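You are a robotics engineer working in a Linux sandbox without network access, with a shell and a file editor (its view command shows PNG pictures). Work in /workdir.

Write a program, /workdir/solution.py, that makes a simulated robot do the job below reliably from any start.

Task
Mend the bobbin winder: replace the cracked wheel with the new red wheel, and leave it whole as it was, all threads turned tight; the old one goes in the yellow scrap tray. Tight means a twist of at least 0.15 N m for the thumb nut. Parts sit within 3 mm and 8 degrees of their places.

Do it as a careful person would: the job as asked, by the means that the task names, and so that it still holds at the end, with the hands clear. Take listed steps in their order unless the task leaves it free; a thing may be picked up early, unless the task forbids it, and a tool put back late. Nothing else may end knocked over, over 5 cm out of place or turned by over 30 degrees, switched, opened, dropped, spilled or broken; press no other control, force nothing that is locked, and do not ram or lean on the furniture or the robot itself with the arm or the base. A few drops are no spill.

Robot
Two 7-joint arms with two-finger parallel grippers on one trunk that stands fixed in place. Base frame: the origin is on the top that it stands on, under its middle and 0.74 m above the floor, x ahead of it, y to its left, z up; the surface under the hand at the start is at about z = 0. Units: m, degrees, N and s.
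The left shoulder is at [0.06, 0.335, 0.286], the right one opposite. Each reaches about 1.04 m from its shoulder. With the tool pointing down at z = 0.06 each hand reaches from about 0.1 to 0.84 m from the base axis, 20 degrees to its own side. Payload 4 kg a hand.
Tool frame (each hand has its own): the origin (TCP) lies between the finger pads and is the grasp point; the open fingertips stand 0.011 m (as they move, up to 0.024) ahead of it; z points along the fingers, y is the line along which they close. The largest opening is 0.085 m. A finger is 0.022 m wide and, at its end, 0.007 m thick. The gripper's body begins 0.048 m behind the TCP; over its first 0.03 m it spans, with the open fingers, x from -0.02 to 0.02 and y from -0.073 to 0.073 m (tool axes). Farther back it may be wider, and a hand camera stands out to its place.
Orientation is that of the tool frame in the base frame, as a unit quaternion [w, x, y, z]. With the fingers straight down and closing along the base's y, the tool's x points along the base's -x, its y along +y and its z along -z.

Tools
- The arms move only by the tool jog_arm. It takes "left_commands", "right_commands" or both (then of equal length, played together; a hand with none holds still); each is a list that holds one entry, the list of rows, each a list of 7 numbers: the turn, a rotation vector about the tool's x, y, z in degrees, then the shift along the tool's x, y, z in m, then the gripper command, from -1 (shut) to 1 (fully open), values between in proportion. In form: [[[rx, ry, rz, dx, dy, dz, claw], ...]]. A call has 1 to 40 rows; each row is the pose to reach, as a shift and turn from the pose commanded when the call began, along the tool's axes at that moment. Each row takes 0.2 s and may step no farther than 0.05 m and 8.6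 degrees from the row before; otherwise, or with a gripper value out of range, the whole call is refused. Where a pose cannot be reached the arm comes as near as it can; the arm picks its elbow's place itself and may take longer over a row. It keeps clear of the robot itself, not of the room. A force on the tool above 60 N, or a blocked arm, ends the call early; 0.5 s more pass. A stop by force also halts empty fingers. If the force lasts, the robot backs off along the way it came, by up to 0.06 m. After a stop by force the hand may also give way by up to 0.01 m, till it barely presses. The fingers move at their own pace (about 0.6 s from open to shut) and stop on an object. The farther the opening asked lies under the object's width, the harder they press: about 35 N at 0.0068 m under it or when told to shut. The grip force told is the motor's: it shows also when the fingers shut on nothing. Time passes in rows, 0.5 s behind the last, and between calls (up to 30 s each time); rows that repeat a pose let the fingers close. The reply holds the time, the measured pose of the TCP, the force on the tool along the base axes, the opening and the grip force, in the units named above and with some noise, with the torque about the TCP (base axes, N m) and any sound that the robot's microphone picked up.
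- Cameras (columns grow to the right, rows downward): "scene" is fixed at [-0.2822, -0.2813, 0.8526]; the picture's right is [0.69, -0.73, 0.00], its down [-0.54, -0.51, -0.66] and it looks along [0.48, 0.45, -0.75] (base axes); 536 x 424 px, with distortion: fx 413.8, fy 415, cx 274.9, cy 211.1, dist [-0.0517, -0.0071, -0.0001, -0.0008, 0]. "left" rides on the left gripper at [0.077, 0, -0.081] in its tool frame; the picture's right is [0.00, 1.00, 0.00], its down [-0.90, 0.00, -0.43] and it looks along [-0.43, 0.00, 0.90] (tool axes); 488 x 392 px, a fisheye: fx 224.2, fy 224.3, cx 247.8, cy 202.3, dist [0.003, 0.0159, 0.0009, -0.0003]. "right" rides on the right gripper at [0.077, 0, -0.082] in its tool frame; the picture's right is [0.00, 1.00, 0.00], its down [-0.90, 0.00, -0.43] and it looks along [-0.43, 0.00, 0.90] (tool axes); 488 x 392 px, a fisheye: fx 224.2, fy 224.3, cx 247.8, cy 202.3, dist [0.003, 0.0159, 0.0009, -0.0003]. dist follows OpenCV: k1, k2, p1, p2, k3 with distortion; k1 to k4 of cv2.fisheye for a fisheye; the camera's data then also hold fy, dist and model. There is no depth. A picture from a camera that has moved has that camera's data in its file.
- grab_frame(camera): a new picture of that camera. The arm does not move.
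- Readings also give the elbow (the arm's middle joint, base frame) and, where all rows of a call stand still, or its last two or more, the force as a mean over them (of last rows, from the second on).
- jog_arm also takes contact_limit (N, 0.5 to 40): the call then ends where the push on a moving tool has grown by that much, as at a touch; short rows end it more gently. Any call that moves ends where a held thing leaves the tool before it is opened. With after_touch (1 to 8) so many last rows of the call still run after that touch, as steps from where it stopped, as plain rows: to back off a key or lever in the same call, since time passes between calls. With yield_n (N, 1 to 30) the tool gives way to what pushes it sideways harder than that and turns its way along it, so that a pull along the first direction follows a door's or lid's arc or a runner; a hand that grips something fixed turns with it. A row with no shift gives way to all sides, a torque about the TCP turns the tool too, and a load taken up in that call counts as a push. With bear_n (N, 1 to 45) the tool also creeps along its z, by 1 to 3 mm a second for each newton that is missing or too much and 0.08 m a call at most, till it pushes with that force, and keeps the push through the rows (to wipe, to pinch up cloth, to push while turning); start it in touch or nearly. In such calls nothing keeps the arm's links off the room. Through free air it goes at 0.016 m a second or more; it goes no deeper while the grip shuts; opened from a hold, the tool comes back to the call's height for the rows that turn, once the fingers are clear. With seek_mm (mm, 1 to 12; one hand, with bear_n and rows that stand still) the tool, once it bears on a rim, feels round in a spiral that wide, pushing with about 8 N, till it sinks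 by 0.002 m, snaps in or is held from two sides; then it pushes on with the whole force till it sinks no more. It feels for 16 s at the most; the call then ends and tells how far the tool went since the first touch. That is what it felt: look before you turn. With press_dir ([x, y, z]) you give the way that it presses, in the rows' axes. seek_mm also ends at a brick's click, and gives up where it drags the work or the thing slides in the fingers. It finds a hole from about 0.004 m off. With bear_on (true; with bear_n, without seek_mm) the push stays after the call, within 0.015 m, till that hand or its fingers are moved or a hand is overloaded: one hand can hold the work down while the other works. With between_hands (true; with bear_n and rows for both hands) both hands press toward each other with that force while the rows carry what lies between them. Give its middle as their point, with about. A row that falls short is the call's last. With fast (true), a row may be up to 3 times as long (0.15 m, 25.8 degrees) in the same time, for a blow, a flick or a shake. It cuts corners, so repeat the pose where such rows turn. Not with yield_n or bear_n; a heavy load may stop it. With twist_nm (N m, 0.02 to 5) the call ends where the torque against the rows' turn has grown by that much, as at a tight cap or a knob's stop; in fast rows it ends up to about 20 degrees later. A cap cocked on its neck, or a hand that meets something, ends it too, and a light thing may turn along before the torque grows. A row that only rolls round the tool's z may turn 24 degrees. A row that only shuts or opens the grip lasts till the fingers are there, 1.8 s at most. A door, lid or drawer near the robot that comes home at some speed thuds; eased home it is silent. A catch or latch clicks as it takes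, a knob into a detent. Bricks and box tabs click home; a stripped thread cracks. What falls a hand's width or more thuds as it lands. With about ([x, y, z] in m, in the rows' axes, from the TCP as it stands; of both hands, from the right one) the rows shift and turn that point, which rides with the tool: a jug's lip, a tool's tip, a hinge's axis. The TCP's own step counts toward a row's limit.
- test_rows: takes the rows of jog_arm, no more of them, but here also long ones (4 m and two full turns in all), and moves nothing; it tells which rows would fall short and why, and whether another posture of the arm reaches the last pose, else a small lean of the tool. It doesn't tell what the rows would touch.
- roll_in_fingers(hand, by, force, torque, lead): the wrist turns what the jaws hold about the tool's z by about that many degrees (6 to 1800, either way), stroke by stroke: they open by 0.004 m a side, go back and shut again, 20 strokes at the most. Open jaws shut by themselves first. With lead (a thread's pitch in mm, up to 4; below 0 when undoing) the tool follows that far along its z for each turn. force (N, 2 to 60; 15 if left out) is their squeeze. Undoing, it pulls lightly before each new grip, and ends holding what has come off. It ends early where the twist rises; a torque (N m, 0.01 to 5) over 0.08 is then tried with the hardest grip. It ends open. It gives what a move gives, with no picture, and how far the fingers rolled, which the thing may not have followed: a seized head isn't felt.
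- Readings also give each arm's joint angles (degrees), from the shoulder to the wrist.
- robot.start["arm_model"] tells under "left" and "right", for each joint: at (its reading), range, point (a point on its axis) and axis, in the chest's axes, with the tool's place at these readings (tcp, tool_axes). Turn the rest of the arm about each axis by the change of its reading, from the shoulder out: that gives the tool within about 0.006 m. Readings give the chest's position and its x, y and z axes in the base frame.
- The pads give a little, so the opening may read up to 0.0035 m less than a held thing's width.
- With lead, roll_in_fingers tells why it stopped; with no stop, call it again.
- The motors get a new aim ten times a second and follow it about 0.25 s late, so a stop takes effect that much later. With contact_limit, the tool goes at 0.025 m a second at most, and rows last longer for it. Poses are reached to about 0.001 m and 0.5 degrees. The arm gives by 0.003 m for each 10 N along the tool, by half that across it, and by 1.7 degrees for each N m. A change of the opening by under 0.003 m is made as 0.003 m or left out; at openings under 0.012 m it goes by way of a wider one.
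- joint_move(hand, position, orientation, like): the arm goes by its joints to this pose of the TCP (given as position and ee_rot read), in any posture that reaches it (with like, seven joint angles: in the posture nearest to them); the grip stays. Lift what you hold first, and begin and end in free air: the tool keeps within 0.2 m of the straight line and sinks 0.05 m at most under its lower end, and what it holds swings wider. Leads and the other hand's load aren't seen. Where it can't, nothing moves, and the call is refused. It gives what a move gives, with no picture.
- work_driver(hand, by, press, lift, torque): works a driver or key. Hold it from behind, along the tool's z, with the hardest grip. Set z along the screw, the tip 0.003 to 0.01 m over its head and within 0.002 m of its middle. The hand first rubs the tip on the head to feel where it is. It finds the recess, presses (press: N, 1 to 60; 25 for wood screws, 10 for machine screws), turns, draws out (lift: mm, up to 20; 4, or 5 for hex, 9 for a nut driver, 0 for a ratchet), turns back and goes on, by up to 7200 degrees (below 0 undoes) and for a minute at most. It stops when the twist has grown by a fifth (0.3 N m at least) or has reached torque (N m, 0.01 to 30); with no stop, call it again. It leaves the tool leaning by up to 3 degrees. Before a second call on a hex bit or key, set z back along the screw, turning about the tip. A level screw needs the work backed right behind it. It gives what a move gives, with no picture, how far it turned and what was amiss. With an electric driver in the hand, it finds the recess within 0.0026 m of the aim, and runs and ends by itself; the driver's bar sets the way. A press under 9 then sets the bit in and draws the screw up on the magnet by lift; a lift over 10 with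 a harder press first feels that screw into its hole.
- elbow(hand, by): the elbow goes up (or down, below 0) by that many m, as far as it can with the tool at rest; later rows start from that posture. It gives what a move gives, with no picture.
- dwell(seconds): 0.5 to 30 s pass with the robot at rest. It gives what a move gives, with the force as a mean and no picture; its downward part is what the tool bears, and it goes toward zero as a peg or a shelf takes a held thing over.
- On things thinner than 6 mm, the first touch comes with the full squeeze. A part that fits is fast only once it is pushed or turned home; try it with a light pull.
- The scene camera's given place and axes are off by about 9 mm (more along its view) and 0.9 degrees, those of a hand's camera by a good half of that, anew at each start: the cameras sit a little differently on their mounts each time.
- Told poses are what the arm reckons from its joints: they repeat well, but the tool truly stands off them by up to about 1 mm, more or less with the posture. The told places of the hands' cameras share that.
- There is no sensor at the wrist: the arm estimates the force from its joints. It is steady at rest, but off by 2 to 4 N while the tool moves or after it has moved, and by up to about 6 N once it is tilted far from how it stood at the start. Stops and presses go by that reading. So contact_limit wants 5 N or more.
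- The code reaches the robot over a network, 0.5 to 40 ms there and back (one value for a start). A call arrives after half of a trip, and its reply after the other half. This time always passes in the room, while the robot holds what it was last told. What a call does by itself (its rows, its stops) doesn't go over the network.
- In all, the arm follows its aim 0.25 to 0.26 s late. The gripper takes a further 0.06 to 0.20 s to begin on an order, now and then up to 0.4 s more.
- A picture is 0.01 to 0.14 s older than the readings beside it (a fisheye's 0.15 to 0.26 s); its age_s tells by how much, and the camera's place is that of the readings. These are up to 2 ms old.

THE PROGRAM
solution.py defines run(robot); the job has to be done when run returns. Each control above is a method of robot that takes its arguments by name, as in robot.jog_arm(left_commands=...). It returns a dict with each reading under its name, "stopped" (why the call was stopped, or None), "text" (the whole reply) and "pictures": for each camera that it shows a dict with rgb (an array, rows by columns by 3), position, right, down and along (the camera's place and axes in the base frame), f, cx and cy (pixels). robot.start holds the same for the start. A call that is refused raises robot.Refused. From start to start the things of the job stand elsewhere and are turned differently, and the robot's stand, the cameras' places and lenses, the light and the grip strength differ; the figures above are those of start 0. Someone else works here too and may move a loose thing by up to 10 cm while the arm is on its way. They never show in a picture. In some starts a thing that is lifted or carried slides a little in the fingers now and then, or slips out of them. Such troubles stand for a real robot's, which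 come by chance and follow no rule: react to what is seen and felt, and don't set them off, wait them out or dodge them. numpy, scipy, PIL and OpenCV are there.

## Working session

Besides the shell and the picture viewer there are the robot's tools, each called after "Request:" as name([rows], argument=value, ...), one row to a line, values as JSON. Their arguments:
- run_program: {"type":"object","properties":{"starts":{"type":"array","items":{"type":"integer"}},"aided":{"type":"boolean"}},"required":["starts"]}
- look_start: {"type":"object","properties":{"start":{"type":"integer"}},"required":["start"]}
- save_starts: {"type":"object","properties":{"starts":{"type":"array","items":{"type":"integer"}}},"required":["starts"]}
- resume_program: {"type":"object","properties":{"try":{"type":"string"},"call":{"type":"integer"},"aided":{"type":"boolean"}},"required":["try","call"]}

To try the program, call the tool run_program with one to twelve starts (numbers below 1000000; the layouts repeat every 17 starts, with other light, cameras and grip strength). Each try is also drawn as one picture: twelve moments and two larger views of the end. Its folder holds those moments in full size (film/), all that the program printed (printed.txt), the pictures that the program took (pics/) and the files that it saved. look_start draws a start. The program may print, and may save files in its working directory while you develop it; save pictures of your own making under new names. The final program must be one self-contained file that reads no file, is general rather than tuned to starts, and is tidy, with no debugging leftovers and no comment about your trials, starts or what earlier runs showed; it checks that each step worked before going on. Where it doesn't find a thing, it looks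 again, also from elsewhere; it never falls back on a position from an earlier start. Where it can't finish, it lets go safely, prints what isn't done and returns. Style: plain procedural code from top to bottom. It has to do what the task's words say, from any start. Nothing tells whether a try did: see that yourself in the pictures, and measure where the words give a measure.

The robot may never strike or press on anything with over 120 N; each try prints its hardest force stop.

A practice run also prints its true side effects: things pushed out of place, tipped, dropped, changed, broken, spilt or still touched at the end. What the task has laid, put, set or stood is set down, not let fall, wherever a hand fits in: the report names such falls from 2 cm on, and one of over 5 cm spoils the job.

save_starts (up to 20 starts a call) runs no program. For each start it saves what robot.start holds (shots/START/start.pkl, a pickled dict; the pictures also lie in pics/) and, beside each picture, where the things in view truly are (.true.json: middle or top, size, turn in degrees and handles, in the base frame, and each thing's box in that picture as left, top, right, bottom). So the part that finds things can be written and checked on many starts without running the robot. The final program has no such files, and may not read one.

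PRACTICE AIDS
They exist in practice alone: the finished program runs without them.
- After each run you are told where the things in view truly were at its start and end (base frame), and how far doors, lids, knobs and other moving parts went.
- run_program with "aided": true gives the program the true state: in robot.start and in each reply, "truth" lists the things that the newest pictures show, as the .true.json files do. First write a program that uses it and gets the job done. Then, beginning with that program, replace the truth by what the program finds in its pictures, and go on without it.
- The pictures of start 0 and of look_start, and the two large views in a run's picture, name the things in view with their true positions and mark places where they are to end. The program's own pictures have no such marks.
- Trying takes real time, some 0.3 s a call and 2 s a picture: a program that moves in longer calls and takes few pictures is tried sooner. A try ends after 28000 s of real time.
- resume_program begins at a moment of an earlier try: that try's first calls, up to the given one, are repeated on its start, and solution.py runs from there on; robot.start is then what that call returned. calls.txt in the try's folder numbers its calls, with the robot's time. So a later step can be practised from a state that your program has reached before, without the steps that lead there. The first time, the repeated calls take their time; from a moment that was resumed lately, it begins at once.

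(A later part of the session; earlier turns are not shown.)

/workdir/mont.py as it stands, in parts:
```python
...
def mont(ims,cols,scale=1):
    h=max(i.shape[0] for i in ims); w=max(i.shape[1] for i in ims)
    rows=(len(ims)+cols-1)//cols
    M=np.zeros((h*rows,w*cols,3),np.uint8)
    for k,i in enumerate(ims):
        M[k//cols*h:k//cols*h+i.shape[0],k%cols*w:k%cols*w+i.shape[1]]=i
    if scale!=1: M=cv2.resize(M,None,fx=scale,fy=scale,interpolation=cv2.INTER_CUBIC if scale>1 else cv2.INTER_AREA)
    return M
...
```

```bash
cd /workdir; cat cam.py mont.py lay.py; python3 lay.py; nproc; free -g
```

```text
import numpy as np, cv2, json
def load(path):
    c=json.load(open(path[:-4]+'.json')); c={k:(np.array(v) if isinstance(v,list) else v) for k,v in c.items()}
    c['rgb']=cv2.imread(path)[:,:,::-1].copy(); return c
def project(c,P):
    P=np.asarray(P,float); d=P-c['position']
    x,y,z=d@c['right'],d@c['down'],d@c['along']; k=c['dist']
    if c['model']=='fisheye':
        r=np.hypot(x,y)+1e-12; t=np.arctan2(r,z); t2=t*t
        s=t*(1+t2*(k[0]+t2*(k[1]+t2*(k[2]+t2*k[3]))))/r
        u,v=x*s,y*s
    else:
        x,y=x/z,y/z; r2=x*x+y*y; s=1+r2*(k[0]+r2*(k[1]+r2*k[4]))
        u=x*s+2*k[2]*x*y+k[3]*(r2+2*x*x); v=y*s+k[2]*(r2+2*y*y)+2*k[3]*x*y
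    return np.stack([c['cx']+c['f']*u,c['cy']+c['fy']*v],-1)
def plane(c,o,a,b,w,h,res):
    i,j=np.meshgrid(np.arange(int(w/res))*res-w/2,np.arange(int(h/res))*res-h/2)
    P=np.array(o)+i[...,None]*np.array(a)+j[...,None]*np.array(b)
    uv=project(c,P).astype(np.float32)
    return cv2.remap(c['rgb'],uv[...,0],uv[...,1],cv2.INTER_CUBIC)
import cv2,numpy as np,sys
def mont(ims,cols,scale=1):
    h=max(i.shape[0] for i in ims); w=max(i.shape[1] for i in ims)
    rows=(len(ims)+cols-1)//cols
    M=np.zeros((h*rows,w*cols,3),np.uint8)
    for k,i in enumerate(ims):
        M[k//cols*h:k//cols*h+i.shape[0],k%cols*w:k%cols*w+i.shape[1]]=i
    if scale!=1: M=cv2.resize(M,None,fx=scale,fy=scale,interpolation=cv2.INTER_CUBIC if scale>1 else cv2.INTER_AREA)
    return M
if __name__=='__main__':
    out=sys.argv[1]; cols=int(sys.argv[2]); sc=float(sys.argv[3])
    ims=[]
    for f in sys.argv[4:]:
        im=cv2.imread(f); cv2.putText(im,f[-28:],(2,12),0,0.4,(0,255,255),1); ims.append(im)
    cv2.imwrite(out,mont(ims,cols,sc))
import json,glob,pickle,sys
for s in range(17):
    th={}
    for c in ['scene','right','left']:
        d=json.load(open(f'shots/{s}/pics/000_{c}.true.json'))
        for t in d['things']:
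            th[(t['name'],tuple(t.get('centre',t.get('top'))))]=t
    d=pickle.load(open(f'shots/{s}/start.pkl','rb'))
    print('start',s,'L',d['left_position'],'R',d['right_position'],'chest',d['chest position'],'cam',d['pictures']['scene']['position'])
    for k in sorted(th):
        t=th[k]; print('    ',k,t['size'],t['yaw'],t.get('tilt'),t.get('foot_top_z'))
start 0 L [0.3731, 0.5043, 0.3386] R [0.3761, 0.0187, 0.3421] chest [0.0, -0.0001, 0.2858] cam [-0.2822 -0.2813  0.8526]
     ('cracked wheel', (0.185, 0.143, 0.02)) [0.034, 0.034, 0.012] -90.0 0 [0.014, 0.026]
     ('crank wheel', (0.185, 0.188, 0.06)) [0.04, 0.047, 0.032] -90.0 0 [0.044, 0.076]
     ('drive wheel', (0.185, 0.188, 0.034)) [0.056, 0.056, 0.04] -90.0 0 [0.014, 0.054]
     ('leaflet', (0.5, 0.103, 0.133)) [0.42, 0.193, 0.265] -87.0 0 [0.0, 0.265]
     ('orange bobbin', (0.185, 0.116, 0.05)) [0.02, 0.019, 0.012] -90.0 0 [0.044, 0.055]
     ('red wheel', (0.1, 0.186, 0.006)) [0.034, 0.034, 0.012] -117.0 0 [0.0, 0.012]
     ('thumb nut', (0.185, 0.069, 0.05)) [0.026, 0.026, 0.014] -90.0 0 [0.043, 0.057]
     ('thumb nut', (0.185, 0.249, 0.05)) [0.026, 0.026, 0.014] -90.0 0 [0.043, 0.057]
     ('winder cover', (0.185, 0.159, 0.039)) [0.208, 0.044, 0.009] -90.0 0 [0.034, 0.043]
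     ('winder scrap', (0.145, -0.15, 0.004)) [0.104, 0.084] -90.0 None None
     ('winding spindle', (0.185, 0.116, 0.035)) [0.018, 0.018, 0.043] -90.0 0 [0.014, 0.057]
     ('yellow scrap tray', (0.145, -0.15, 0.013)) [0.11, 0.09, 0.025] -90.0 0 [0.0, 0.025]
start 1 L [0.4555, -0.0622, 0.3662] R [0.3588, -0.4935, 0.3357] chest [0.0001, 0.0001, 0.2858] cam [-0.3749 -0.1628  0.73  ]
     ('cracked wheel', (0.242, -0.263, 0.02)) [0.034, 0.034, 0.012] -45.0 0 [0.014, 0.026]
     ('crank wheel', (0.21, -0.231, 0.06)) [0.04, 0.047, 0.032] -45.0 0 [0.044, 0.076]
     ('drive wheel', (0.21, -0.231, 0.034)) [0.056, 0.056, 0.04] -45.0 0 [0.014, 0.054]
     ('leaflet', (0.413, -0.079, 0.133)) [0.42, 0.193, 0.265] -33.0 0 [0.0, 0.265]
     ('orange bobbin', (0.261, -0.282, 0.05)) [0.02, 0.019, 0.012] -45.0 0 [0.044, 0.055]
     ('red wheel', (0.001, -0.168, 0.006)) [0.034, 0.034, 0.012] -28.0 0 [0.0, 0.012]
     ('thumb nut', (0.167, -0.188, 0.05)) [0.026, 0.026, 0.014] -45.0 0 [0.043, 0.057]
     ('thumb nut', (0.294, -0.315, 0.05)) [0.026, 0.026, 0.014] -45.0 0 [0.043, 0.057]
     ('winder cover', (0.23, -0.252, 0.039)) [0.208, 0.044, 0.009] -45.0 0 [0.034, 0.043]
     ('winder scrap', (0.421, -0.499, 0.004)) [0.104, 0.084] -45.0 None None
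     ('yellow scrap tray', (0.421, -0.499, 0.013)) [0.11, 0.09, 0.025] -45.0 0 [0.0, 0.025]
start 2 L [0.4592, -0.018, 0.3668] R [0.4369, -0.5167, 0.3112] chest [-0.0, -0.0, 0.2858] cam [ 0.2818 -0.8688  0.7753]
     ('cracked wheel', (0.242, -0.263, 0.02)) [0.034, 0.034, 0.012] -45.0 0 [0.014, 0.026]
     ('crank wheel', (0.21, -0.231, 0.06)) [0.04, 0.047, 0.032] -45.0 0 [0.044, 0.076]
     ('drive wheel', (0.21, -0.231, 0.034)) [0.056, 0.056, 0.04] -45.0 0 [0.014, 0.054]
     ('leaflet', (0.371, -0.116, 0.133)) [0.42, 0.193, 0.265] -45.0 0 [0.0, 0.265]
     ('orange bobbin', (0.261, -0.282, 0.05)) [0.02, 0.019, 0.012] -45.0 0 [0.044, 0.055]
     ('red wheel', (0.073, -0.126, 0.006)) [0.034, 0.034, 0.012] 15.0 0 [0.0, 0.012]
     ('thumb nut', (0.167, -0.188, 0.05)) [0.026, 0.026, 0.014] -45.0 0 [0.043, 0.057]
     ('thumb nut', (0.294, -0.315, 0.05)) [0.026, 0.026, 0.014] -45.0 0 [0.043, 0.057]
     ('winder cover', (0.23, -0.252, 0.039)) [0.208, 0.044, 0.009] -45.0 0 [0.034, 0.043]
     ('winder scrap', (0.367, -0.378, 0.004)) [0.104, 0.084] 32.0 None None
     ('yellow scrap tray', (0.367, -0.378, 0.013)) [0.11, 0.09, 0.025] 32.0 0 [0.0, 0.025]
start 3 L [0.4147, 0.6279, 0.2795] R [0.372, 0.0553, 0.3179] chest [-0.0002, -0.0001, 0.2857] cam [-0.5058  0.6175  0.8437]
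     ('cracked wheel', (0.185, 0.143, 0.02)) [0.034, 0.034, 0.012] -90.0 0 [0.014, 0.026]
     ('crank wheel', (0.185, 0.188, 0.06)) [0.04, 0.047, 0.032] -90.0 0 [0.044, 0.076]
     ('drive wheel', (0.185, 0.188, 0.034)) [0.056, 0.056, 0.04] -90.0 0 [0.014, 0.054]
     ('leaflet', (0.478, 0.202, 0.133)) [0.42, 0.193, 0.265] -80.0 0 [0.0, 0.265]
     ('orange bobbin', (0.185, 0.116, 0.05)) [0.02, 0.019, 0.012] -90.0 0 [0.044, 0.055]
     ('red wheel', (0.003, 0.21, 0.006)) [0.034, 0.034, 0.012] 159.0 0 [0.0, 0.012]
     ('thumb nut', (0.185, 0.069, 0.05)) [0.026, 0.026, 0.014] -90.0 0 [0.043, 0.057]
     ('thumb nut', (0.185, 0.249, 0.05)) [0.026, 0.026, 0.014] -90.0 0 [0.043, 0.057]
     ('winder cover', (0.185, 0.159, 0.039)) [0.208, 0.044, 0.009] -90.0 0 [0.034, 0.043]
     ('winder scrap', (0.145, -0.15, 0.004)) [0.104, 0.084] -90.0 None None
     ('winding spindle', (0.185, 0.116, 0.035)) [0.018, 0.018, 0.043] -90.0 0 [0.014, 0.057]
     ('yellow scrap tray', (0.145, -0.15, 0.013)) [0.11, 0.09, 0.025] -90.0 0 [0.0, 0.025]
start 4 L [0.4578, -0.0407, 0.3667] R [0.4341, -0.6134, 0.2594] chest [-0.0001, -0.0, 0.286] cam [-0.171  -0.2838  0.8659]
     ('cracked wheel', (0.242, -0.263, 0.02)) [0.034, 0.034, 0.012] -45.0 0 [0.014, 0.026]
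     ('crank wheel', (0.21, -0.231, 0.06)) [0.04, 0.047, 0.032] -45.0 0 [0.044, 0.076]
     ('drive wheel', (0.21, -0.231, 0.034)) [0.056, 0.056, 0.04] -45.0 0 [0.014, 0.054]
     ('leaflet', (0.456, -0.109, 0.133)) [0.42, 0.193, 0.265] -46.0 0 [0.0, 0.265]
     ('orange bobbin', (0.261, -0.282, 0.05)) [0.02, 0.019, 0.012] -45.0 0 [0.044, 0.055]
     ('red wheel', (0.302, -0.199, 0.006)) [0.034, 0.034, 0.012] -90.0 0 [0.0, 0.012]
     ('thumb nut', (0.167, -0.188, 0.05)) [0.026, 0.026, 0.014] -45.0 0 [0.043, 0.057]
     ('thumb nut', (0.294, -0.315, 0.05)) [0.026, 0.026, 0.014] -45.0 0 [0.043, 0.057]
     ('winder cover', (0.23, -0.252, 0.039)) [0.208, 0.044, 0.009] -45.0 0 [0.034, 0.043]
     ('winder scrap', (0.205, -0.373, 0.004)) [0.104, 0.084] -129.0 None None
     ('yellow scrap tray', (0.205, -0.373, 0.013)) [0.11, 0.09, 0.025] -129.0 0 [0.0, 0.025]
start 5 L [0.4547, -0.0688, 0.3666] R [0.4072, -0.477, 0.3024] chest [-0.0002, 0.0002, 0.2858] cam [-0.4174 -0.2473  0.6333]
     ('cracked wheel', (0.242, -0.263, 0.02)) [0.034, 0.034, 0.012] -45.0 0 [0.014, 0.026]
     ('crank wheel', (0.21, -0.231, 0.06)) [0.04, 0.047, 0.032] -45.0 0 [0.044, 0.076]
     ('drive wheel', (0.21, -0.231, 0.034)) [0.056, 0.056, 0.04] -45.0 0 [0.014, 0.054]
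     ('leaflet', (0.414, -0.051, 0.133)) [0.42, 0.193, 0.265] -41.0 0 [0.0, 0.265]
     ('orange bobbin', (0.261, -0.282, 0.05)) [0.02, 0.019, 0.012] -45.0 0 [0.044, 0.055]
     ('red wheel', (0.061, -0.168, 0.006)) [0.034, 0.034, 0.012] 33.0 0 [0.0, 0.012]
     ('thumb nut', (0.167, -0.188, 0.05)) [0.026, 0.026, 0.014] -45.0 0 [0.043, 0.057]
     ('thumb nut', (0.294, -0.315, 0.05)) [0.026, 0.026, 0.014] -45.0 0 [0.043, 0.057]
     ('winder cover', (0.23, -0.252, 0.039)) [0.208, 0.044, 0.009] -45.0 0 [0.034, 0.043]
     ('winder scrap', (0.386, -0.348, 0.004)) [0.104, 0.084] 81.0 None None
     ('yellow scrap tray', (0.386, -0.348, 0.013)) [0.11, 0.09, 0.025] 81.0 0 [0.0, 0.025]
start 6 L [0.4579, -0.0406, 0.3662] R [0.4922, -0.607, 0.2853] chest [-0.0, -0.0001, 0.2858] cam [-0.2533 -0.1447  0.7504]
     ('cracked wheel', (0.242, -0.263, 0.02)) [0.034, 0.034, 0.012] -45.0 0 [0.014, 0.026]
     ('crank wheel', (0.21, -0.231, 0.06)) [0.04, 0.047, 0.032] -45.0 0 [0.044, 0.076]
     ('drive wheel', (0.21, -0.231, 0.034)) [0.056, 0.056, 0.04] -45.0 0 [0.014, 0.054]
     ('leaflet', (0.352, -0.044, 0.133)) [0.42, 0.193, 0.265] -48.0 0 [0.0, 0.265]
     ('orange bobbin', (0.261, -0.282, 0.05)) [0.02, 0.019, 0.012] -45.0 0 [0.044, 0.055]
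     ('red wheel', (0.263, -0.176, 0.006)) [0.034, 0.034, 0.012] -139.0 0 [0.0, 0.012]
     ('thumb nut', (0.167, -0.188, 0.05)) [0.026, 0.026, 0.014] -45.0 0 [0.043, 0.057]
     ('thumb nut', (0.294, -0.315, 0.05)) [0.026, 0.026, 0.014] -45.0 0 [0.043, 0.057]
     ('winder cover', (0.23, -0.252, 0.039)) [0.208, 0.044, 0.009] -45.0 0 [0.034, 0.043]
     ('winder scrap', (0.421, -0.499, 0.004)) [0.104, 0.084] -45.0 None None
     ('winding spindle', (0.261, -0.282, 0.035)) [0.018, 0.018, 0.043] -45.0 0 [0.014, 0.057]
     ('yellow scrap tray', (0.421, -0.499, 0.013)) [0.11, 0.09, 0.025] -45.0 0 [0.0, 0.025]
start 7 L [0.4562, -0.0591, 0.3621] R [0.3696, -0.5057, 0.3459] chest [0.0001, 0.0, 0.2859] cam [-0.2585 -0.06    0.8153]
     ('cracked wheel', (0.242, -0.263, 0.02)) [0.034, 0.034, 0.012] -45.0 0 [0.014, 0.026]
     ('crank wheel', (0.21, -0.231, 0.06)) [0.04, 0.047, 0.032] -45.0 0 [0.044, 0.076]
     ('drive wheel', (0.21, -0.231, 0.034)) [0.056, 0.056, 0.04] -45.0 0 [0.014, 0.054]
     ('leaflet', (0.365, 0.015, 0.133)) [0.42, 0.193, 0.265] -62.0 0 [0.0, 0.265]
     ('orange bobbin', (0.261, -0.282, 0.05)) [0.02, 0.019, 0.012] -45.0 0 [0.044, 0.055]
     ('red wheel', (0.089, -0.113, 0.006)) [0.034, 0.034, 0.012] -41.0 0 [0.0, 0.012]
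     ('thumb nut', (0.167, -0.188, 0.05)) [0.026, 0.026, 0.014] -45.0 0 [0.043, 0.057]
     ('thumb nut', (0.294, -0.315, 0.05)) [0.026, 0.026, 0.014] -45.0 0 [0.043, 0.057]
     ('winder cover', (0.23, -0.252, 0.039)) [0.208, 0.044, 0.009] -45.0 0 [0.034, 0.043]
     ('winder scrap', (0.421, -0.499, 0.004)) [0.104, 0.084] -45.0 None None
     ('yellow scrap tray', (0.421, -0.499, 0.013)) [0.11, 0.09, 0.025] -45.0 0 [0.0, 0.025]
start 8 L [0.3691, -0.0716, 0.3416] R [0.4859, -0.5117, 0.3135] chest [-0.0001, -0.0, 0.2858] cam [-0.5273 -0.2716  1.0401]
     ('cracked wheel', (0.242, -0.263, 0.02)) [0.034, 0.034, 0.012] -45.0 0 [0.014, 0.026]
     ('crank wheel', (0.21, -0.231, 0.06)) [0.04, 0.047, 0.032] -45.0 0 [0.044, 0.076]
     ('drive wheel', (0.21, -0.231, 0.034)) [0.056, 0.056, 0.04] -45.0 0 [0.014, 0.054]
     ('leaflet', (0.447, -0.081, 0.133)) [0.42, 0.193, 0.265] -36.0 0 [0.0, 0.265]
     ('orange bobbin', (0.261, -0.282, 0.05)) [0.02, 0.019, 0.012] -45.0 0 [0.044, 0.055]
     ('red wheel', (0.146, -0.084, 0.006)) [0.034, 0.034, 0.012] -178.0 0 [0.0, 0.012]
     ('thumb nut', (0.167, -0.188, 0.05)) [0.026, 0.026, 0.014] -45.0 0 [0.043, 0.057]
     ('thumb nut', (0.294, -0.315, 0.05)) [0.026, 0.026, 0.014] -45.0 0 [0.043, 0.057]
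     ('winder cover', (0.231, -0.252, 0.039)) [0.208, 0.044, 0.009] -45.0 0 [0.034, 0.043]
     ('winder scrap', (0.421, -0.499, 0.004)) [0.104, 0.084] -45.0 None None
     ('yellow scrap tray', (0.421, -0.499, 0.013)) [0.11, 0.09, 0.025] -45.0 0 [0.0, 0.025]
start 9 L [0.4593, -0.0214, 0.3633] R [0.3865, -0.4931, 0.3542] chest [-0.0, -0.0001, 0.2859] cam [-0.1913 -0.2894  0.8363]
     ('cracked wheel', (0.242, -0.263, 0.02)) [0.034, 0.034, 0.012] -45.0 0 [0.014, 0.026]
     ('crank wheel', (0.21, -0.231, 0.06)) [0.04, 0.047, 0.032] -45.0 0 [0.044, 0.076]
     ('drive wheel', (0.21, -0.231, 0.034)) [0.056, 0.056, 0.04] -45.0 0 [0.014, 0.054]
     ('leaflet', (0.526, -0.128, 0.133)) [0.42, 0.193, 0.265] -38.0 0 [0.0, 0.265]
     ('orange bobbin', (0.261, -0.282, 0.05)) [0.02, 0.019, 0.012] -45.0 0 [0.044, 0.055]
     ('red wheel', (0.246, -0.123, 0.006)) [0.034, 0.034, 0.012] -38.0 0 [0.0, 0.012]
     ('thumb nut', (0.167, -0.188, 0.05)) [0.026, 0.026, 0.014] -45.0 0 [0.043, 0.057]
     ('thumb nut', (0.294, -0.315, 0.05)) [0.026, 0.026, 0.014] -45.0 0 [0.043, 0.057]
     ('winder cover', (0.23, -0.252, 0.039)) [0.208, 0.044, 0.009] -45.0 0 [0.034, 0.043]
     ('winder scrap', (0.421, -0.499, 0.004)) [0.104, 0.084] -45.0 None None
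     ('yellow scrap tray', (0.421, -0.499, 0.013)) [0.11, 0.09, 0.025] -45.0 0 [0.0, 0.025]
start 10 L [0.3685, 0.4573, 0.3237] R [0.376, 0.0095, 0.3567] chest [-0.0001, -0.0001, 0.2857] cam [-0.3175 -0.4045  0.7597]
     ('cracked wheel', (0.185, 0.043, 0.02)) [0.034, 0.034, 0.012] -90.0 0 [0.014, 0.026]
     ('crank wheel', (0.185, 0.088, 0.06)) [0.04, 0.047, 0.032] -90.0 0 [0.044, 0.076]
     ('drive wheel', (0.185, 0.088, 0.034)) [0.056, 0.056, 0.04] -90.0 0 [0.014, 0.054]
     ('leaflet', (0.477, -0.052, 0.133)) [0.42, 0.193, 0.265] -97.0 0 [0.0, 0.265]
     ('orange bobbin', (0.185, 0.016, 0.05)) [0.02, 0.019, 0.012] -90.0 0 [0.044, 0.055]
     ('red wheel', (0.029, 0.205, 0.006)) [0.034, 0.034, 0.012] -111.0 0 [0.0, 0.012]
     ('thumb nut', (0.185, -0.031, 0.05)) [0.026, 0.026, 0.014] -90.0 0 [0.043, 0.057]
     ('thumb nut', (0.185, 0.149, 0.05)) [0.026, 0.026, 0.014] -90.0 0 [0.043, 0.057]
     ('winder cover', (0.185, 0.059, 0.039)) [0.208, 0.044, 0.009] -90.0 0 [0.034, 0.043]
     ('winder scrap', (0.233, -0.113, 0.004)) [0.104, 0.084] 50.0 None None
     ('winding spindle', (0.185, 0.016, 0.035)) [0.018, 0.018, 0.043] -90.0 0 [0.014, 0.057]
     ('yellow scrap tray', (0.233, -0.113, 0.013)) [0.11, 0.09, 0.025] 50.0 0 [0.0, 0.025]
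start 11 L [0.4527, -0.0766, 0.3664] R [0.4029, -0.4259, 0.3008] chest [-0.0, -0.0001, 0.2858] cam [-0.422  -0.0939  0.5802]
     ('cracked wheel', (0.242, -0.263, 0.02)) [0.034, 0.034, 0.012] -45.0 0 [0.014, 0.026]
     ('crank wheel', (0.21, -0.231, 0.06)) [0.04, 0.047, 0.032] -45.0 0 [0.044, 0.076]
     ('drive wheel', (0.21, -0.231, 0.034)) [0.056, 0.056, 0.04] -45.0 0 [0.014, 0.054]
     ('leaflet', (0.328, -0.098, 0.133)) [0.42, 0.193, 0.265] -36.0 0 [0.0, 0.265]
     ('orange bobbin', (0.261, -0.282, 0.05)) [0.02, 0.019, 0.012] -45.0 0 [0.044, 0.055]
     ('red wheel', (0.172, -0.412, 0.006)) [0.034, 0.034, 0.012] 58.0 0 [0.0, 0.012]
     ('thumb nut', (0.167, -0.188, 0.05)) [0.026, 0.026, 0.014] -45.0 0 [0.043, 0.057]
     ('thumb nut', (0.294, -0.315, 0.05)) [0.026, 0.026, 0.014] -45.0 0 [0.043, 0.057]
     ('winder cover', (0.23, -0.252, 0.039)) [0.208, 0.044, 0.009] -45.0 0 [0.034, 0.043]
     ('winder scrap', (0.421, -0.499, 0.004)) [0.104, 0.084] -45.0 None None
     ('yellow scrap tray', (0.421, -0.499, 0.013)) [0.11, 0.09, 0.025] -45.0 0 [0.0, 0.025]
start 12 L [0.4577, -0.0419, 0.3669] R [0.3679, -0.5072, 0.3326] chest [-0.0, 0.0001, 0.2857] cam [-0.8807 -0.1535  0.3617]
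     ('cracked wheel', (0.242, -0.263, 0.02)) [0.034, 0.034, 0.012] -45.0 0 [0.014, 0.026]
     ('crank wheel', (0.21, -0.231, 0.06)) [0.04, 0.047, 0.032] -45.0 0 [0.044, 0.076]
     ('drive wheel', (0.21, -0.231, 0.034)) [0.056, 0.056, 0.04] -45.0 0 [0.014, 0.054]
     ('leaflet', (0.386, -0.111, 0.133)) [0.42, 0.193, 0.265] -38.0 0 [0.0, 0.265]
     ('orange bobbin', (0.261, -0.282, 0.05)) [0.02, 0.019, 0.012] -45.0 0 [0.044, 0.055]
     ('red wheel', (0.047, -0.17, 0.006)) [0.034, 0.034, 0.012] 28.0 0 [0.0, 0.012]
     ('thumb nut', (0.167, -0.188, 0.05)) [0.026, 0.026, 0.014] -45.0 0 [0.043, 0.057]
     ('thumb nut', (0.294, -0.315, 0.05)) [0.026, 0.026, 0.014] -45.0 0 [0.043, 0.057]
     ('winder cover', (0.23, -0.252, 0.039)) [0.208, 0.044, 0.009] -45.0 0 [0.034, 0.043]
     ('winder scrap', (0.421, -0.499, 0.004)) [0.104, 0.084] -45.0 None None
     ('winding spindle', (0.261, -0.282, 0.035)) [0.018, 0.018, 0.043] -45.0 0 [0.014, 0.057]
     ('yellow scrap tray', (0.421, -0.499, 0.013)) [0.11, 0.09, 0.025] -45.0 0 [0.0, 0.025]
start 13 L [0.4561, -0.0589, 0.3663] R [0.4575, -0.5972, 0.2908] chest [0.0001, 0.0001, 0.286] cam [-0.2682 -0.0224  0.6977]
     ('cracked wheel', (0.242, -0.263, 0.02)) [0.034, 0.034, 0.012] -45.0 0 [0.014, 0.026]
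     ('crank wheel', (0.21, -0.231, 0.06)) [0.04, 0.047, 0.032] -45.0 0 [0.044, 0.076]
     ('drive wheel', (0.21, -0.231, 0.034)) [0.056, 0.056, 0.04] -45.0 0 [0.014, 0.054]
     ('leaflet', (0.493, -0.141, 0.133)) [0.42, 0.193, 0.265] -60.0 0 [0.0, 0.265]
     ('orange bobbin', (0.261, -0.282, 0.05)) [0.02, 0.019, 0.012] -45.0 0 [0.044, 0.055]
     ('red wheel', (0.157, -0.094, 0.006)) [0.034, 0.034, 0.012] 34.0 0 [0.0, 0.012]
     ('thumb nut', (0.167, -0.188, 0.05)) [0.026, 0.026, 0.014] -45.0 0 [0.043, 0.057]
     ('thumb nut', (0.294, -0.315, 0.05)) [0.026, 0.026, 0.014] -45.0 0 [0.043, 0.057]
     ('winder cover', (0.23, -0.252, 0.039)) [0.208, 0.044, 0.009] -45.0 0 [0.034, 0.043]
     ('winder scrap', (0.421, -0.499, 0.004)) [0.104, 0.084] -45.0 None None
     ('yellow scrap tray', (0.421, -0.499, 0.013)) [0.11, 0.09, 0.025] -45.0 0 [0.0, 0.025]
start 14 L [0.4767, 0.5016, 0.2684] R [0.374, 0.039, 0.325] chest [-0.0, 0.0001, 0.2858] cam [-0.1411  0.0162  1.0687]
     ('cracked wheel', (0.185, 0.143, 0.02)) [0.034, 0.034, 0.012] -90.0 0 [0.014, 0.026]
     ('crank wheel', (0.185, 0.188, 0.06)) [0.04, 0.047, 0.032] -90.0 0 [0.044, 0.076]
     ('drive wheel', (0.185, 0.188, 0.034)) [0.056, 0.056, 0.04] -90.0 0 [0.014, 0.054]
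     ('leaflet', (0.494, 0.206, 0.133)) [0.42, 0.193, 0.265] -86.0 0 [0.0, 0.265]
     ('orange bobbin', (0.185, 0.116, 0.05)) [0.02, 0.019, 0.012] -90.0 0 [0.044, 0.055]
     ('red wheel', (0.049, 0.192, 0.006)) [0.034, 0.034, 0.012] 152.0 0 [0.0, 0.012]
     ('thumb nut', (0.185, 0.069, 0.05)) [0.026, 0.026, 0.014] -90.0 0 [0.043, 0.057]
     ('thumb nut', (0.185, 0.249, 0.05)) [0.026, 0.026, 0.014] -90.0 0 [0.043, 0.057]
     ('winder cover', (0.185, 0.159, 0.039)) [0.208, 0.044, 0.009] -90.0 0 [0.034, 0.043]
     ('winder scrap', (0.145, -0.15, 0.004)) [0.104, 0.084] -90.0 None None
     ('winding spindle', (0.185, 0.116, 0.035)) [0.018, 0.018, 0.043] -90.0 0 [0.014, 0.057]
     ('yellow scrap tray', (0.145, -0.15, 0.013)) [0.11, 0.09, 0.025] -90.0 0 [0.0, 0.025]
start 15 L [0.4581, -0.0427, 0.3665] R [0.3735, -0.5769, 0.3669] chest [0.0001, 0.0001, 0.2859] cam [-0.3463 -0.1599  0.6998]
     ('cracked wheel', (0.242, -0.263, 0.02)) [0.034, 0.034, 0.012] -45.0 0 [0.014, 0.026]
     ('crank wheel', (0.21, -0.231, 0.06)) [0.04, 0.047, 0.032] -45.0 0 [0.044, 0.076]
     ('drive wheel', (0.21, -0.231, 0.034)) [0.056, 0.056, 0.04] -45.0 0 [0.014, 0.054]
     ('leaflet', (0.451, -0.039, 0.133)) [0.42, 0.193, 0.265] -34.0 0 [0.0, 0.265]
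     ('orange bobbin', (0.261, -0.282, 0.05)) [0.02, 0.019, 0.012] -45.0 0 [0.044, 0.055]
     ('red wheel', (0.08, -0.096, 0.006)) [0.034, 0.034, 0.012] -12.0 0 [0.0, 0.012]
     ('thumb nut', (0.167, -0.188, 0.05)) [0.026, 0.026, 0.014] -45.0 0 [0.043, 0.057]
     ('thumb nut', (0.294, -0.315, 0.05)) [0.026, 0.026, 0.014] -45.0 0 [0.043, 0.057]
     ('winder cover', (0.23, -0.252, 0.039)) [0.208, 0.044, 0.009] -45.0 0 [0.034, 0.043]
     ('winder scrap', (0.284, -0.416, 0.004)) [0.104, 0.084] -63.0 None None
     ('yellow scrap tray', (0.284, -0.416, 0.013)) [0.11, 0.09, 0.025] -63.0 0 [0.0, 0.025]
start 16 L [0.4593, -0.0164, 0.3664] R [0.4241, -0.6343, 0.2772] chest [0.0, -0.0001, 0.2861] cam [-0.6994 -0.181   0.8536]
     ('cracked wheel', (0.242, -0.263, 0.02)) [0.034, 0.034, 0.012] -45.0 0 [0.014, 0.026]
     ('crank wheel', (0.21, -0.231, 0.06)) [0.04, 0.047, 0.032] -45.0 0 [0.044, 0.076]
     ('drive wheel', (0.21, -0.231, 0.034)) [0.056, 0.056, 0.04] -45.0 0 [0.014, 0.054]
     ('leaflet', (0.349, -0.142, 0.133)) [0.42, 0.193, 0.265] -45.0 0 [0.0, 0.265]
     ('orange bobbin', (0.261, -0.282, 0.05)) [0.02, 0.019, 0.012] -45.0 0 [0.044, 0.055]
     ('red wheel', (0.065, -0.193, 0.006)) [0.034, 0.034, 0.012] 80.0 0 [0.0, 0.012]
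     ('thumb nut', (0.167, -0.188, 0.05)) [0.026, 0.026, 0.014] -45.0 0 [0.043, 0.057]
     ('thumb nut', (0.294, -0.315, 0.05)) [0.026, 0.026, 0.014] -45.0 0 [0.043, 0.057]
     ('winder cover', (0.23, -0.252, 0.039)) [0.208, 0.044, 0.009] -45.0 0 [0.034, 0.043]
     ('winder scrap', (0.311, -0.409, 0.004)) [0.104, 0.084] -171.0 None None
     ('yellow scrap tray', (0.311, -0.409, 0.013)) [0.11, 0.09, 0.025] -171.0 0 [0.0, 0.025]
2
               total        used        free      shared  buff/cache   available
Mem:               3           0           3           0           0           3
Swap:              0           0           0
```

```bash
cd /workdir; ls runs/009_start2/pics | head -20; python3 mont.py v/a.png 4 0.8 $(ls runs/009_start2/pics/*.png | sed -n 4,7p) $(ls runs/009_start3/pics/*.png | sed -n 4,7p) $(ls runs/009_start8/pics/*.png | sed -n 4,7p)
```

```text
000_left.json
000_left.png
000_right.json
000_right.png
000_scene.json
000_scene.png
002_right.json
002_right.png
006_left.json
006_left.png
008_left.json
008_left.png
011_left.json
011_left.png
048_left.json
048_left.png
079_left.json
079_left.png
105_left.json
105_left.png
```

View /workdir/v/a.png

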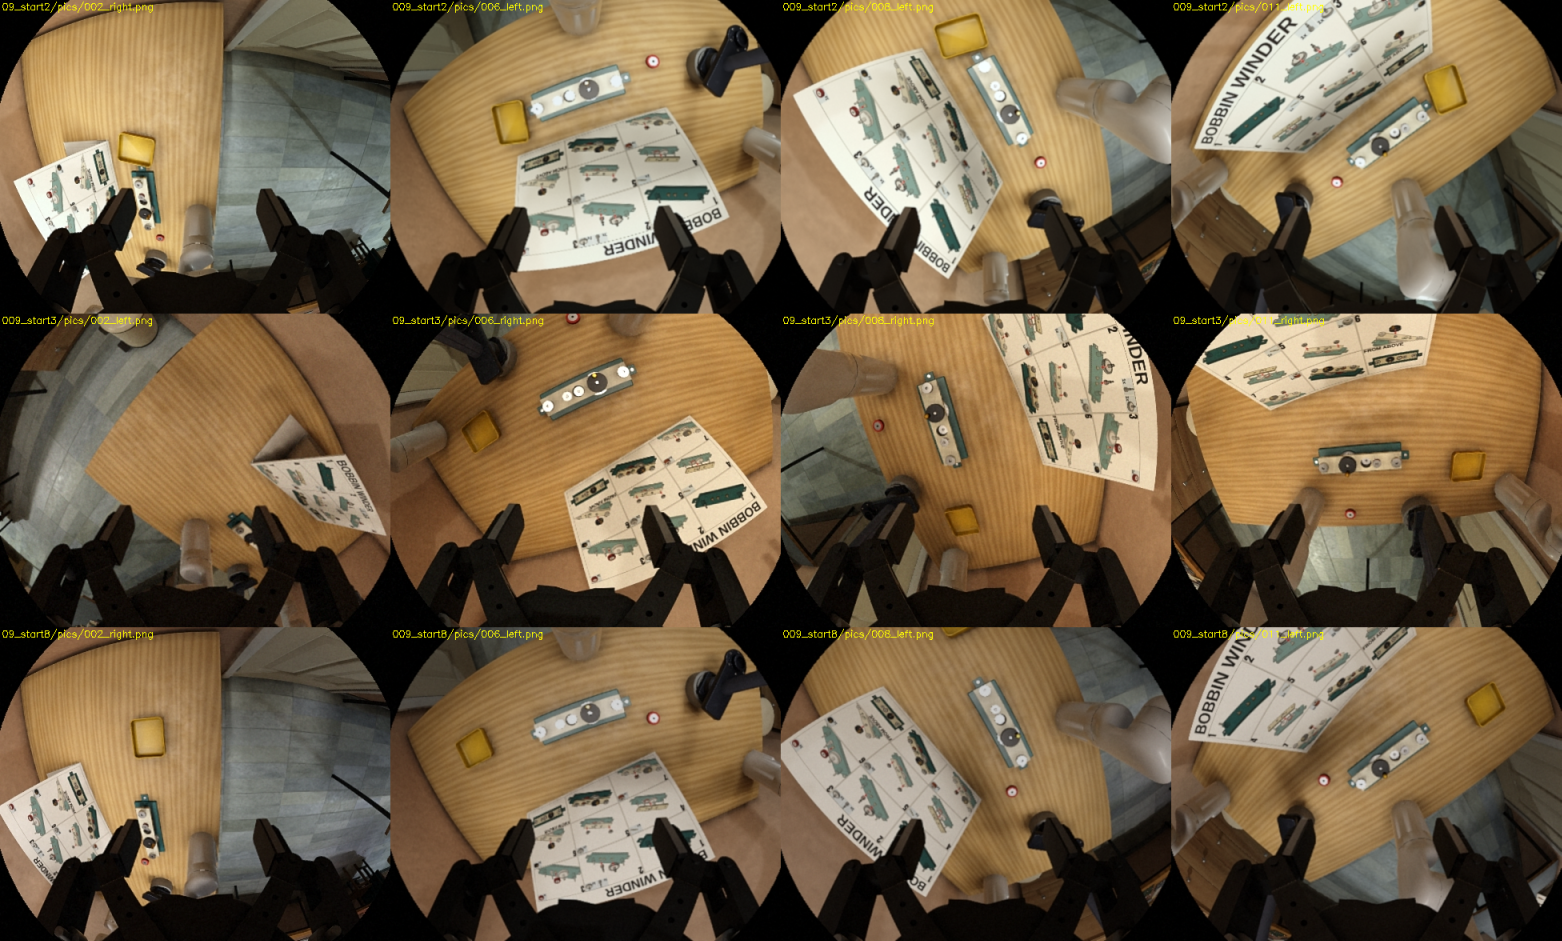

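```bash
cd /workdir; ls runs/008_start1/pics/*.png runs/007_start0/pics/*.png runs/006_start0/pics/*.png runs/004_start0/pics/*.png| tr '\n' ' '; python3 mont.py v/a.png 3 1.1 $(ls runs/008_start1/pics/*.png | tail -4 | head -3) $(ls runs/008_start3/pics/*.png | tail -3)
```

```text
runs/004_start0/pics/000_left.png runs/004_start0/pics/000_right.png runs/004_start0/pics/000_scene.png runs/004_start0/pics/017_right.png runs/004_start0/pics/020_right.png runs/004_start0/pics/027_right.png runs/004_start0/pics/033_right.png runs/004_start0/pics/035_right.png runs/004_start0/pics/041_right.png runs/004_start0/pics/045_right.png runs/004_start0/pics/055_right.png runs/004_start0/pics/058_right.png runs/004_start0/pics/061_right.png runs/004_start0/pics/064_right.png runs/004_start0/pics/067_right.png runs/004_start0/pics/070_right.png runs/004_start0/pics/072_right.png runs/004_start0/pics/077_right.png runs/004_start0/pics/081_right.png runs/004_start0/pics/090_right.png runs/004_start0/pics/093_right.png runs/004_start0/pics/096_right.png runs/004_start0/pics/099_right.png runs/004_start0/pics/102_right.png runs/004_start0/pics/105_right.png runs/004_start0/pics/107_right.png runs/004_start0/pics/112_right.png runs/004_start0/pics/115_right.png runs/004_start0/pics/121_right.png runs/004_start0/pics/127_right.png runs/004_start0/pics/129_right.png runs/004_start0/pics/135_right.png runs/004_start0/pics/138_right.png runs/004_start0/pics/140_right.png runs/004_start0/pics/142_right.png runs/004_start0/pics/144_right.png runs/004_start0/pics/146_right.png runs/004_start0/pics/148_right.png runs/006_start0/pics/055_right.png runs/006_start0/pics/062_right.png runs/006_start0/pics/105_right.png runs/006_start0/pics/108_right.png runs/006_start0/pics/123_right.png runs/006_start0/pics/129_right.png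 runs/006_start0/pics/167_right.png runs/006_start0/pics/169_right.png runs/006_start0/pics/176_right.png runs/006_start0/pics/178_right.png runs/006_start0/pics/185_right.png runs/006_start0/pics/187_right.png runs/006_start0/pics/194_right.png runs/006_start0/pics/196_right.png runs/006_start0/pics/199_right.png runs/006_start0/pics/201_right.png runs/006_start0/pics/203_right.png runs/006_start0/pics/205_right.png runs/007_start0/pics/208_right.png runs/007_start0/pics/211_right.png runs/007_start0/pics/213_right.png runs/007_start0/pics/221_right.png runs/007_start0/pics/224_right.png runs/007_start0/pics/227_right.png runs/007_start0/pics/229_right.png runs/007_start0/pics/232_right.png runs/007_start0/pics/235_right.png runs/007_start0/pics/239_right.png runs/007_start0/pics/241_right.png runs/007_start0/pics/245_right.png runs/007_start0/pics/248_right.png runs/007_start0/pics/252_right.png runs/007_start0/pics/254_right.png runs/007_start0/pics/258_right.png runs/007_start0/pics/261_right.png runs/007_start0/pics/264_right.png runs/007_start0/pics/269_right.png runs/007_start0/pics/273_right.png runs/007_start0/pics/275_right.png runs/007_start0/pics/280_right.png runs/007_start0/pics/282_right.png runs/007_start0/pics/286_right.png runs/007_start0/pics/290_right.png runs/007_start0/pics/294_right.png runs/008_start1/pics/000_left.png runs/008_start1/pics/000_right.png runs/008_start1/pics/000_scene.png runs/008_start1/pics/004_right.png runs/008_start1/pics/009_left.png runs/008_start1/pics/013_left.png runs/008_start1/pics/015_left.png runs/008_start1/pics/017_left.png runs/008_start1/pics/021_left.png 
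```

View /workdir/v/a.png

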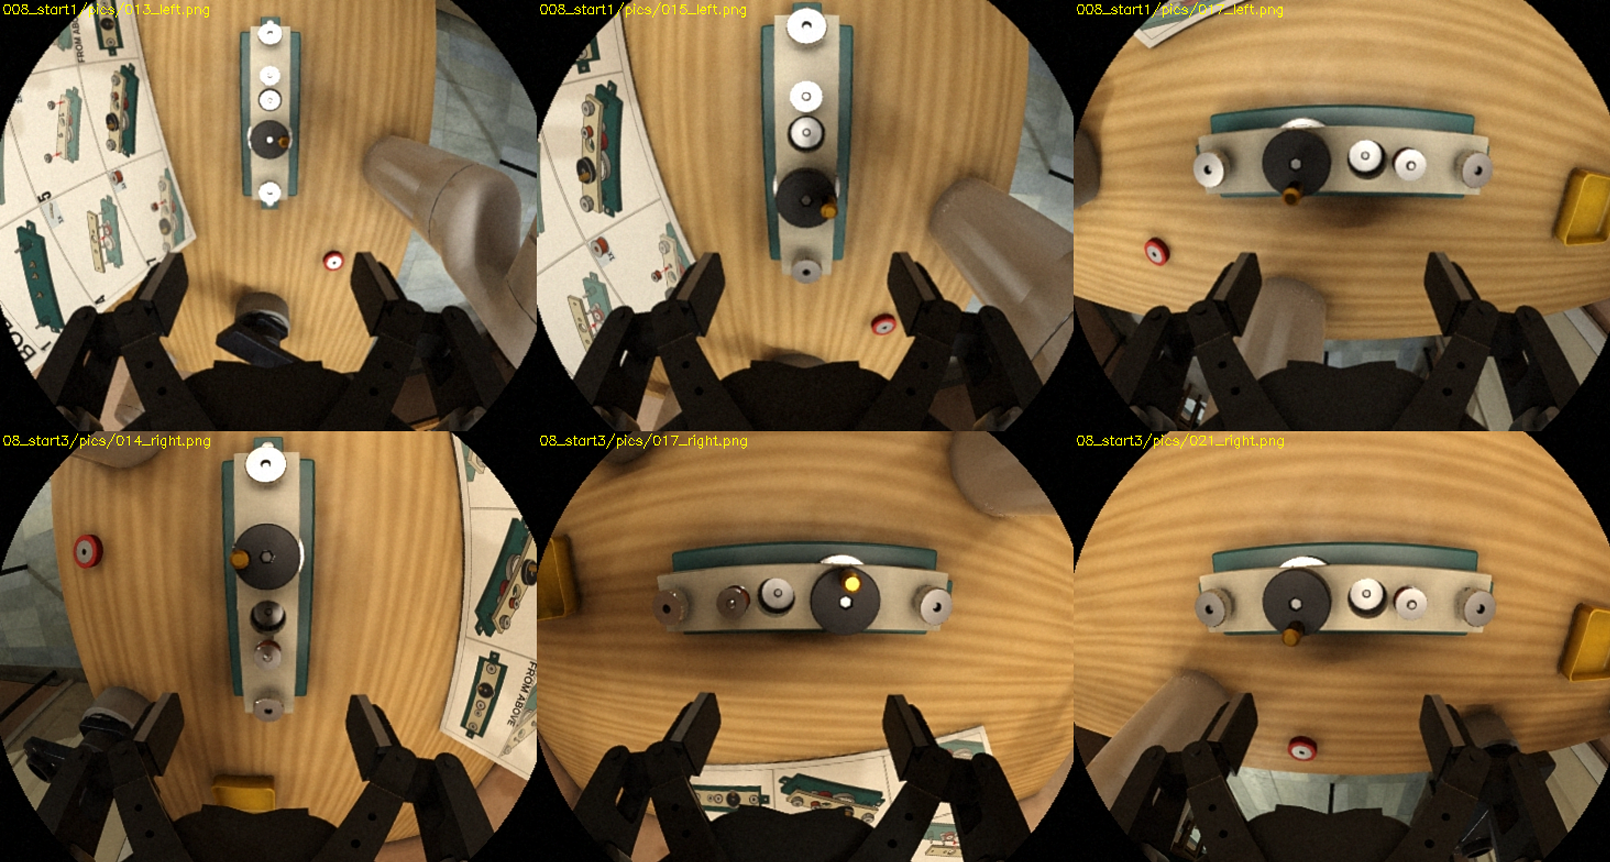

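```bash
cd /workdir; python3 - <<'E'
import cv2,glob
from mont import mont
fs=sorted(glob.glob('runs/007_start0/pics/*.png'))+sorted(glob.glob('runs/006_start0/pics/*.png'))[:10]
ims=[]
for f in fs:
    im=cv2.imread(f)[60:330,124:374].copy(); cv2.putText(im,f[7]+':'+f[-13:-10],(2,12),0,0.45,(0,255,255),1); ims.append(im)
cv2.imwrite('v/a.png',mont(ims,9,0.8))
E
```

```text
(no output)
```

View /workdir/v/a.png

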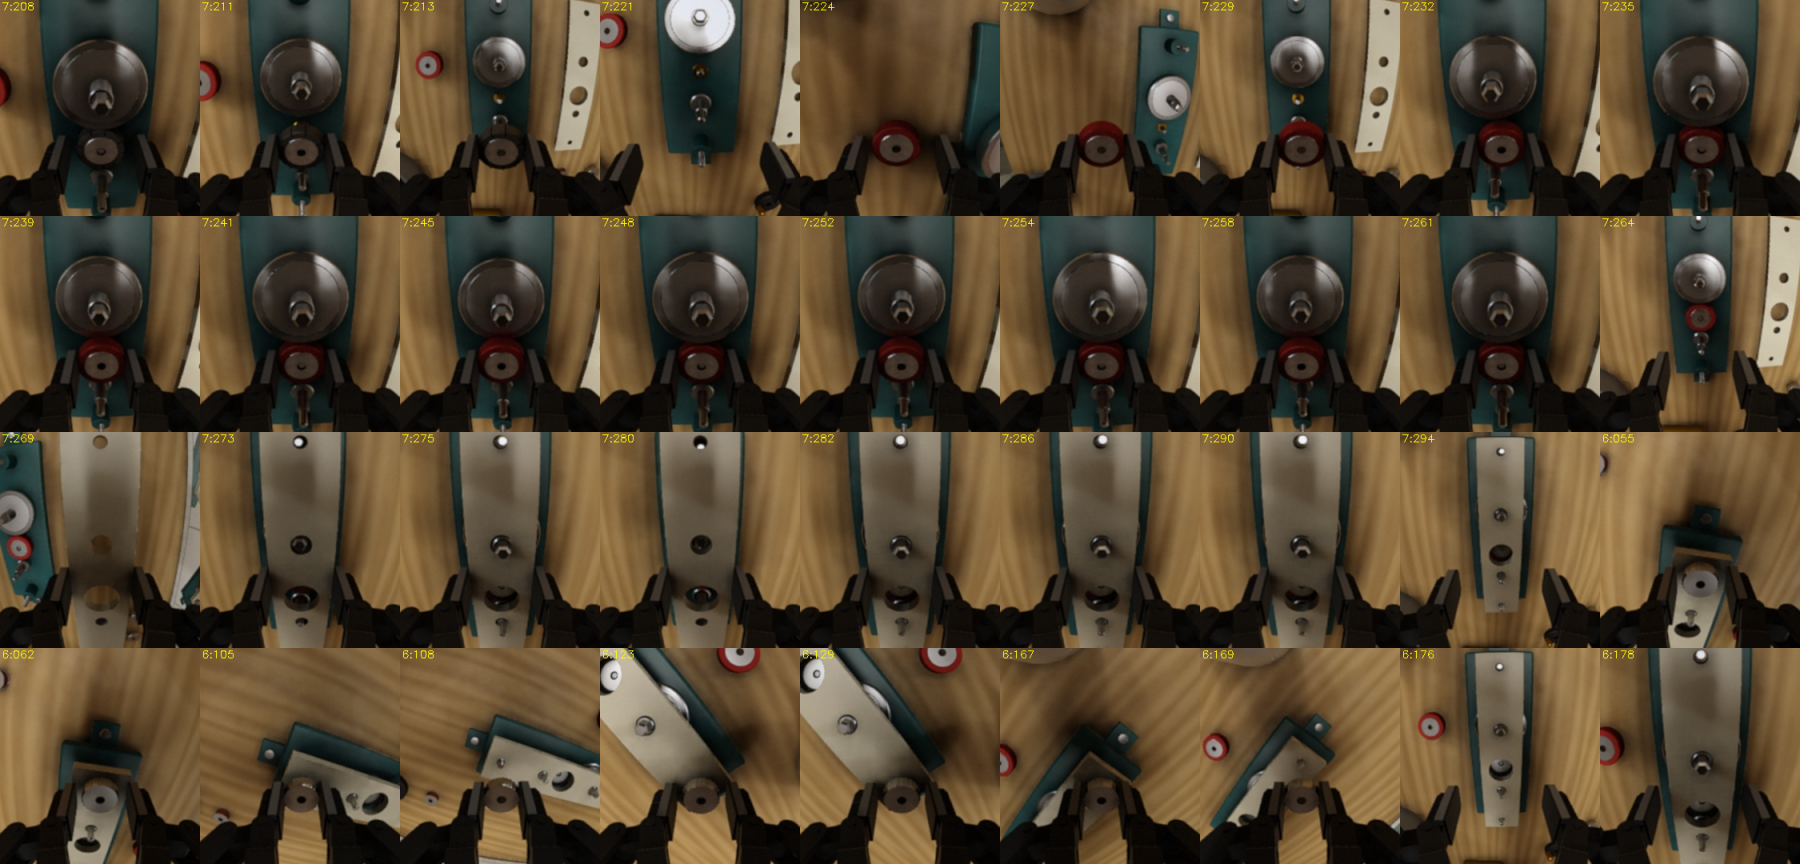

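```bash
cd /workdir; python3 - <<'E'
import cv2,glob
from mont import mont
fs=sorted(glob.glob('runs/004_start0/pics/*.png'))[3:9]+sorted(glob.glob('runs/009_start3/pics/*.png'))[7:9]+sorted(glob.glob('runs/009_start3/pics/*.png'))[13:16]+sorted(glob.glob('runs/009_start8/pics/*.png'))[7:8]+sorted(glob.glob('runs/009_start8/pics/*.png'))[12:15]+sorted(glob.glob('runs/009_start2/pics/*.png'))[9:12]
ims=[]
for f in fs:
    im=cv2.imread(f)[130:310,158:338].copy(); im=cv2.resize(im,None,fx=1.6,fy=1.6,interpolation=cv2.INTER_CUBIC); cv2.putText(im,f[7]+f[14]+':'+f[-13:-9],(2,12),0,0.45,(0,255,255),1); ims.append(im)
cv2.imwrite('v/a.png',mont(ims,6,1))
E
```

```text
(no output)
```

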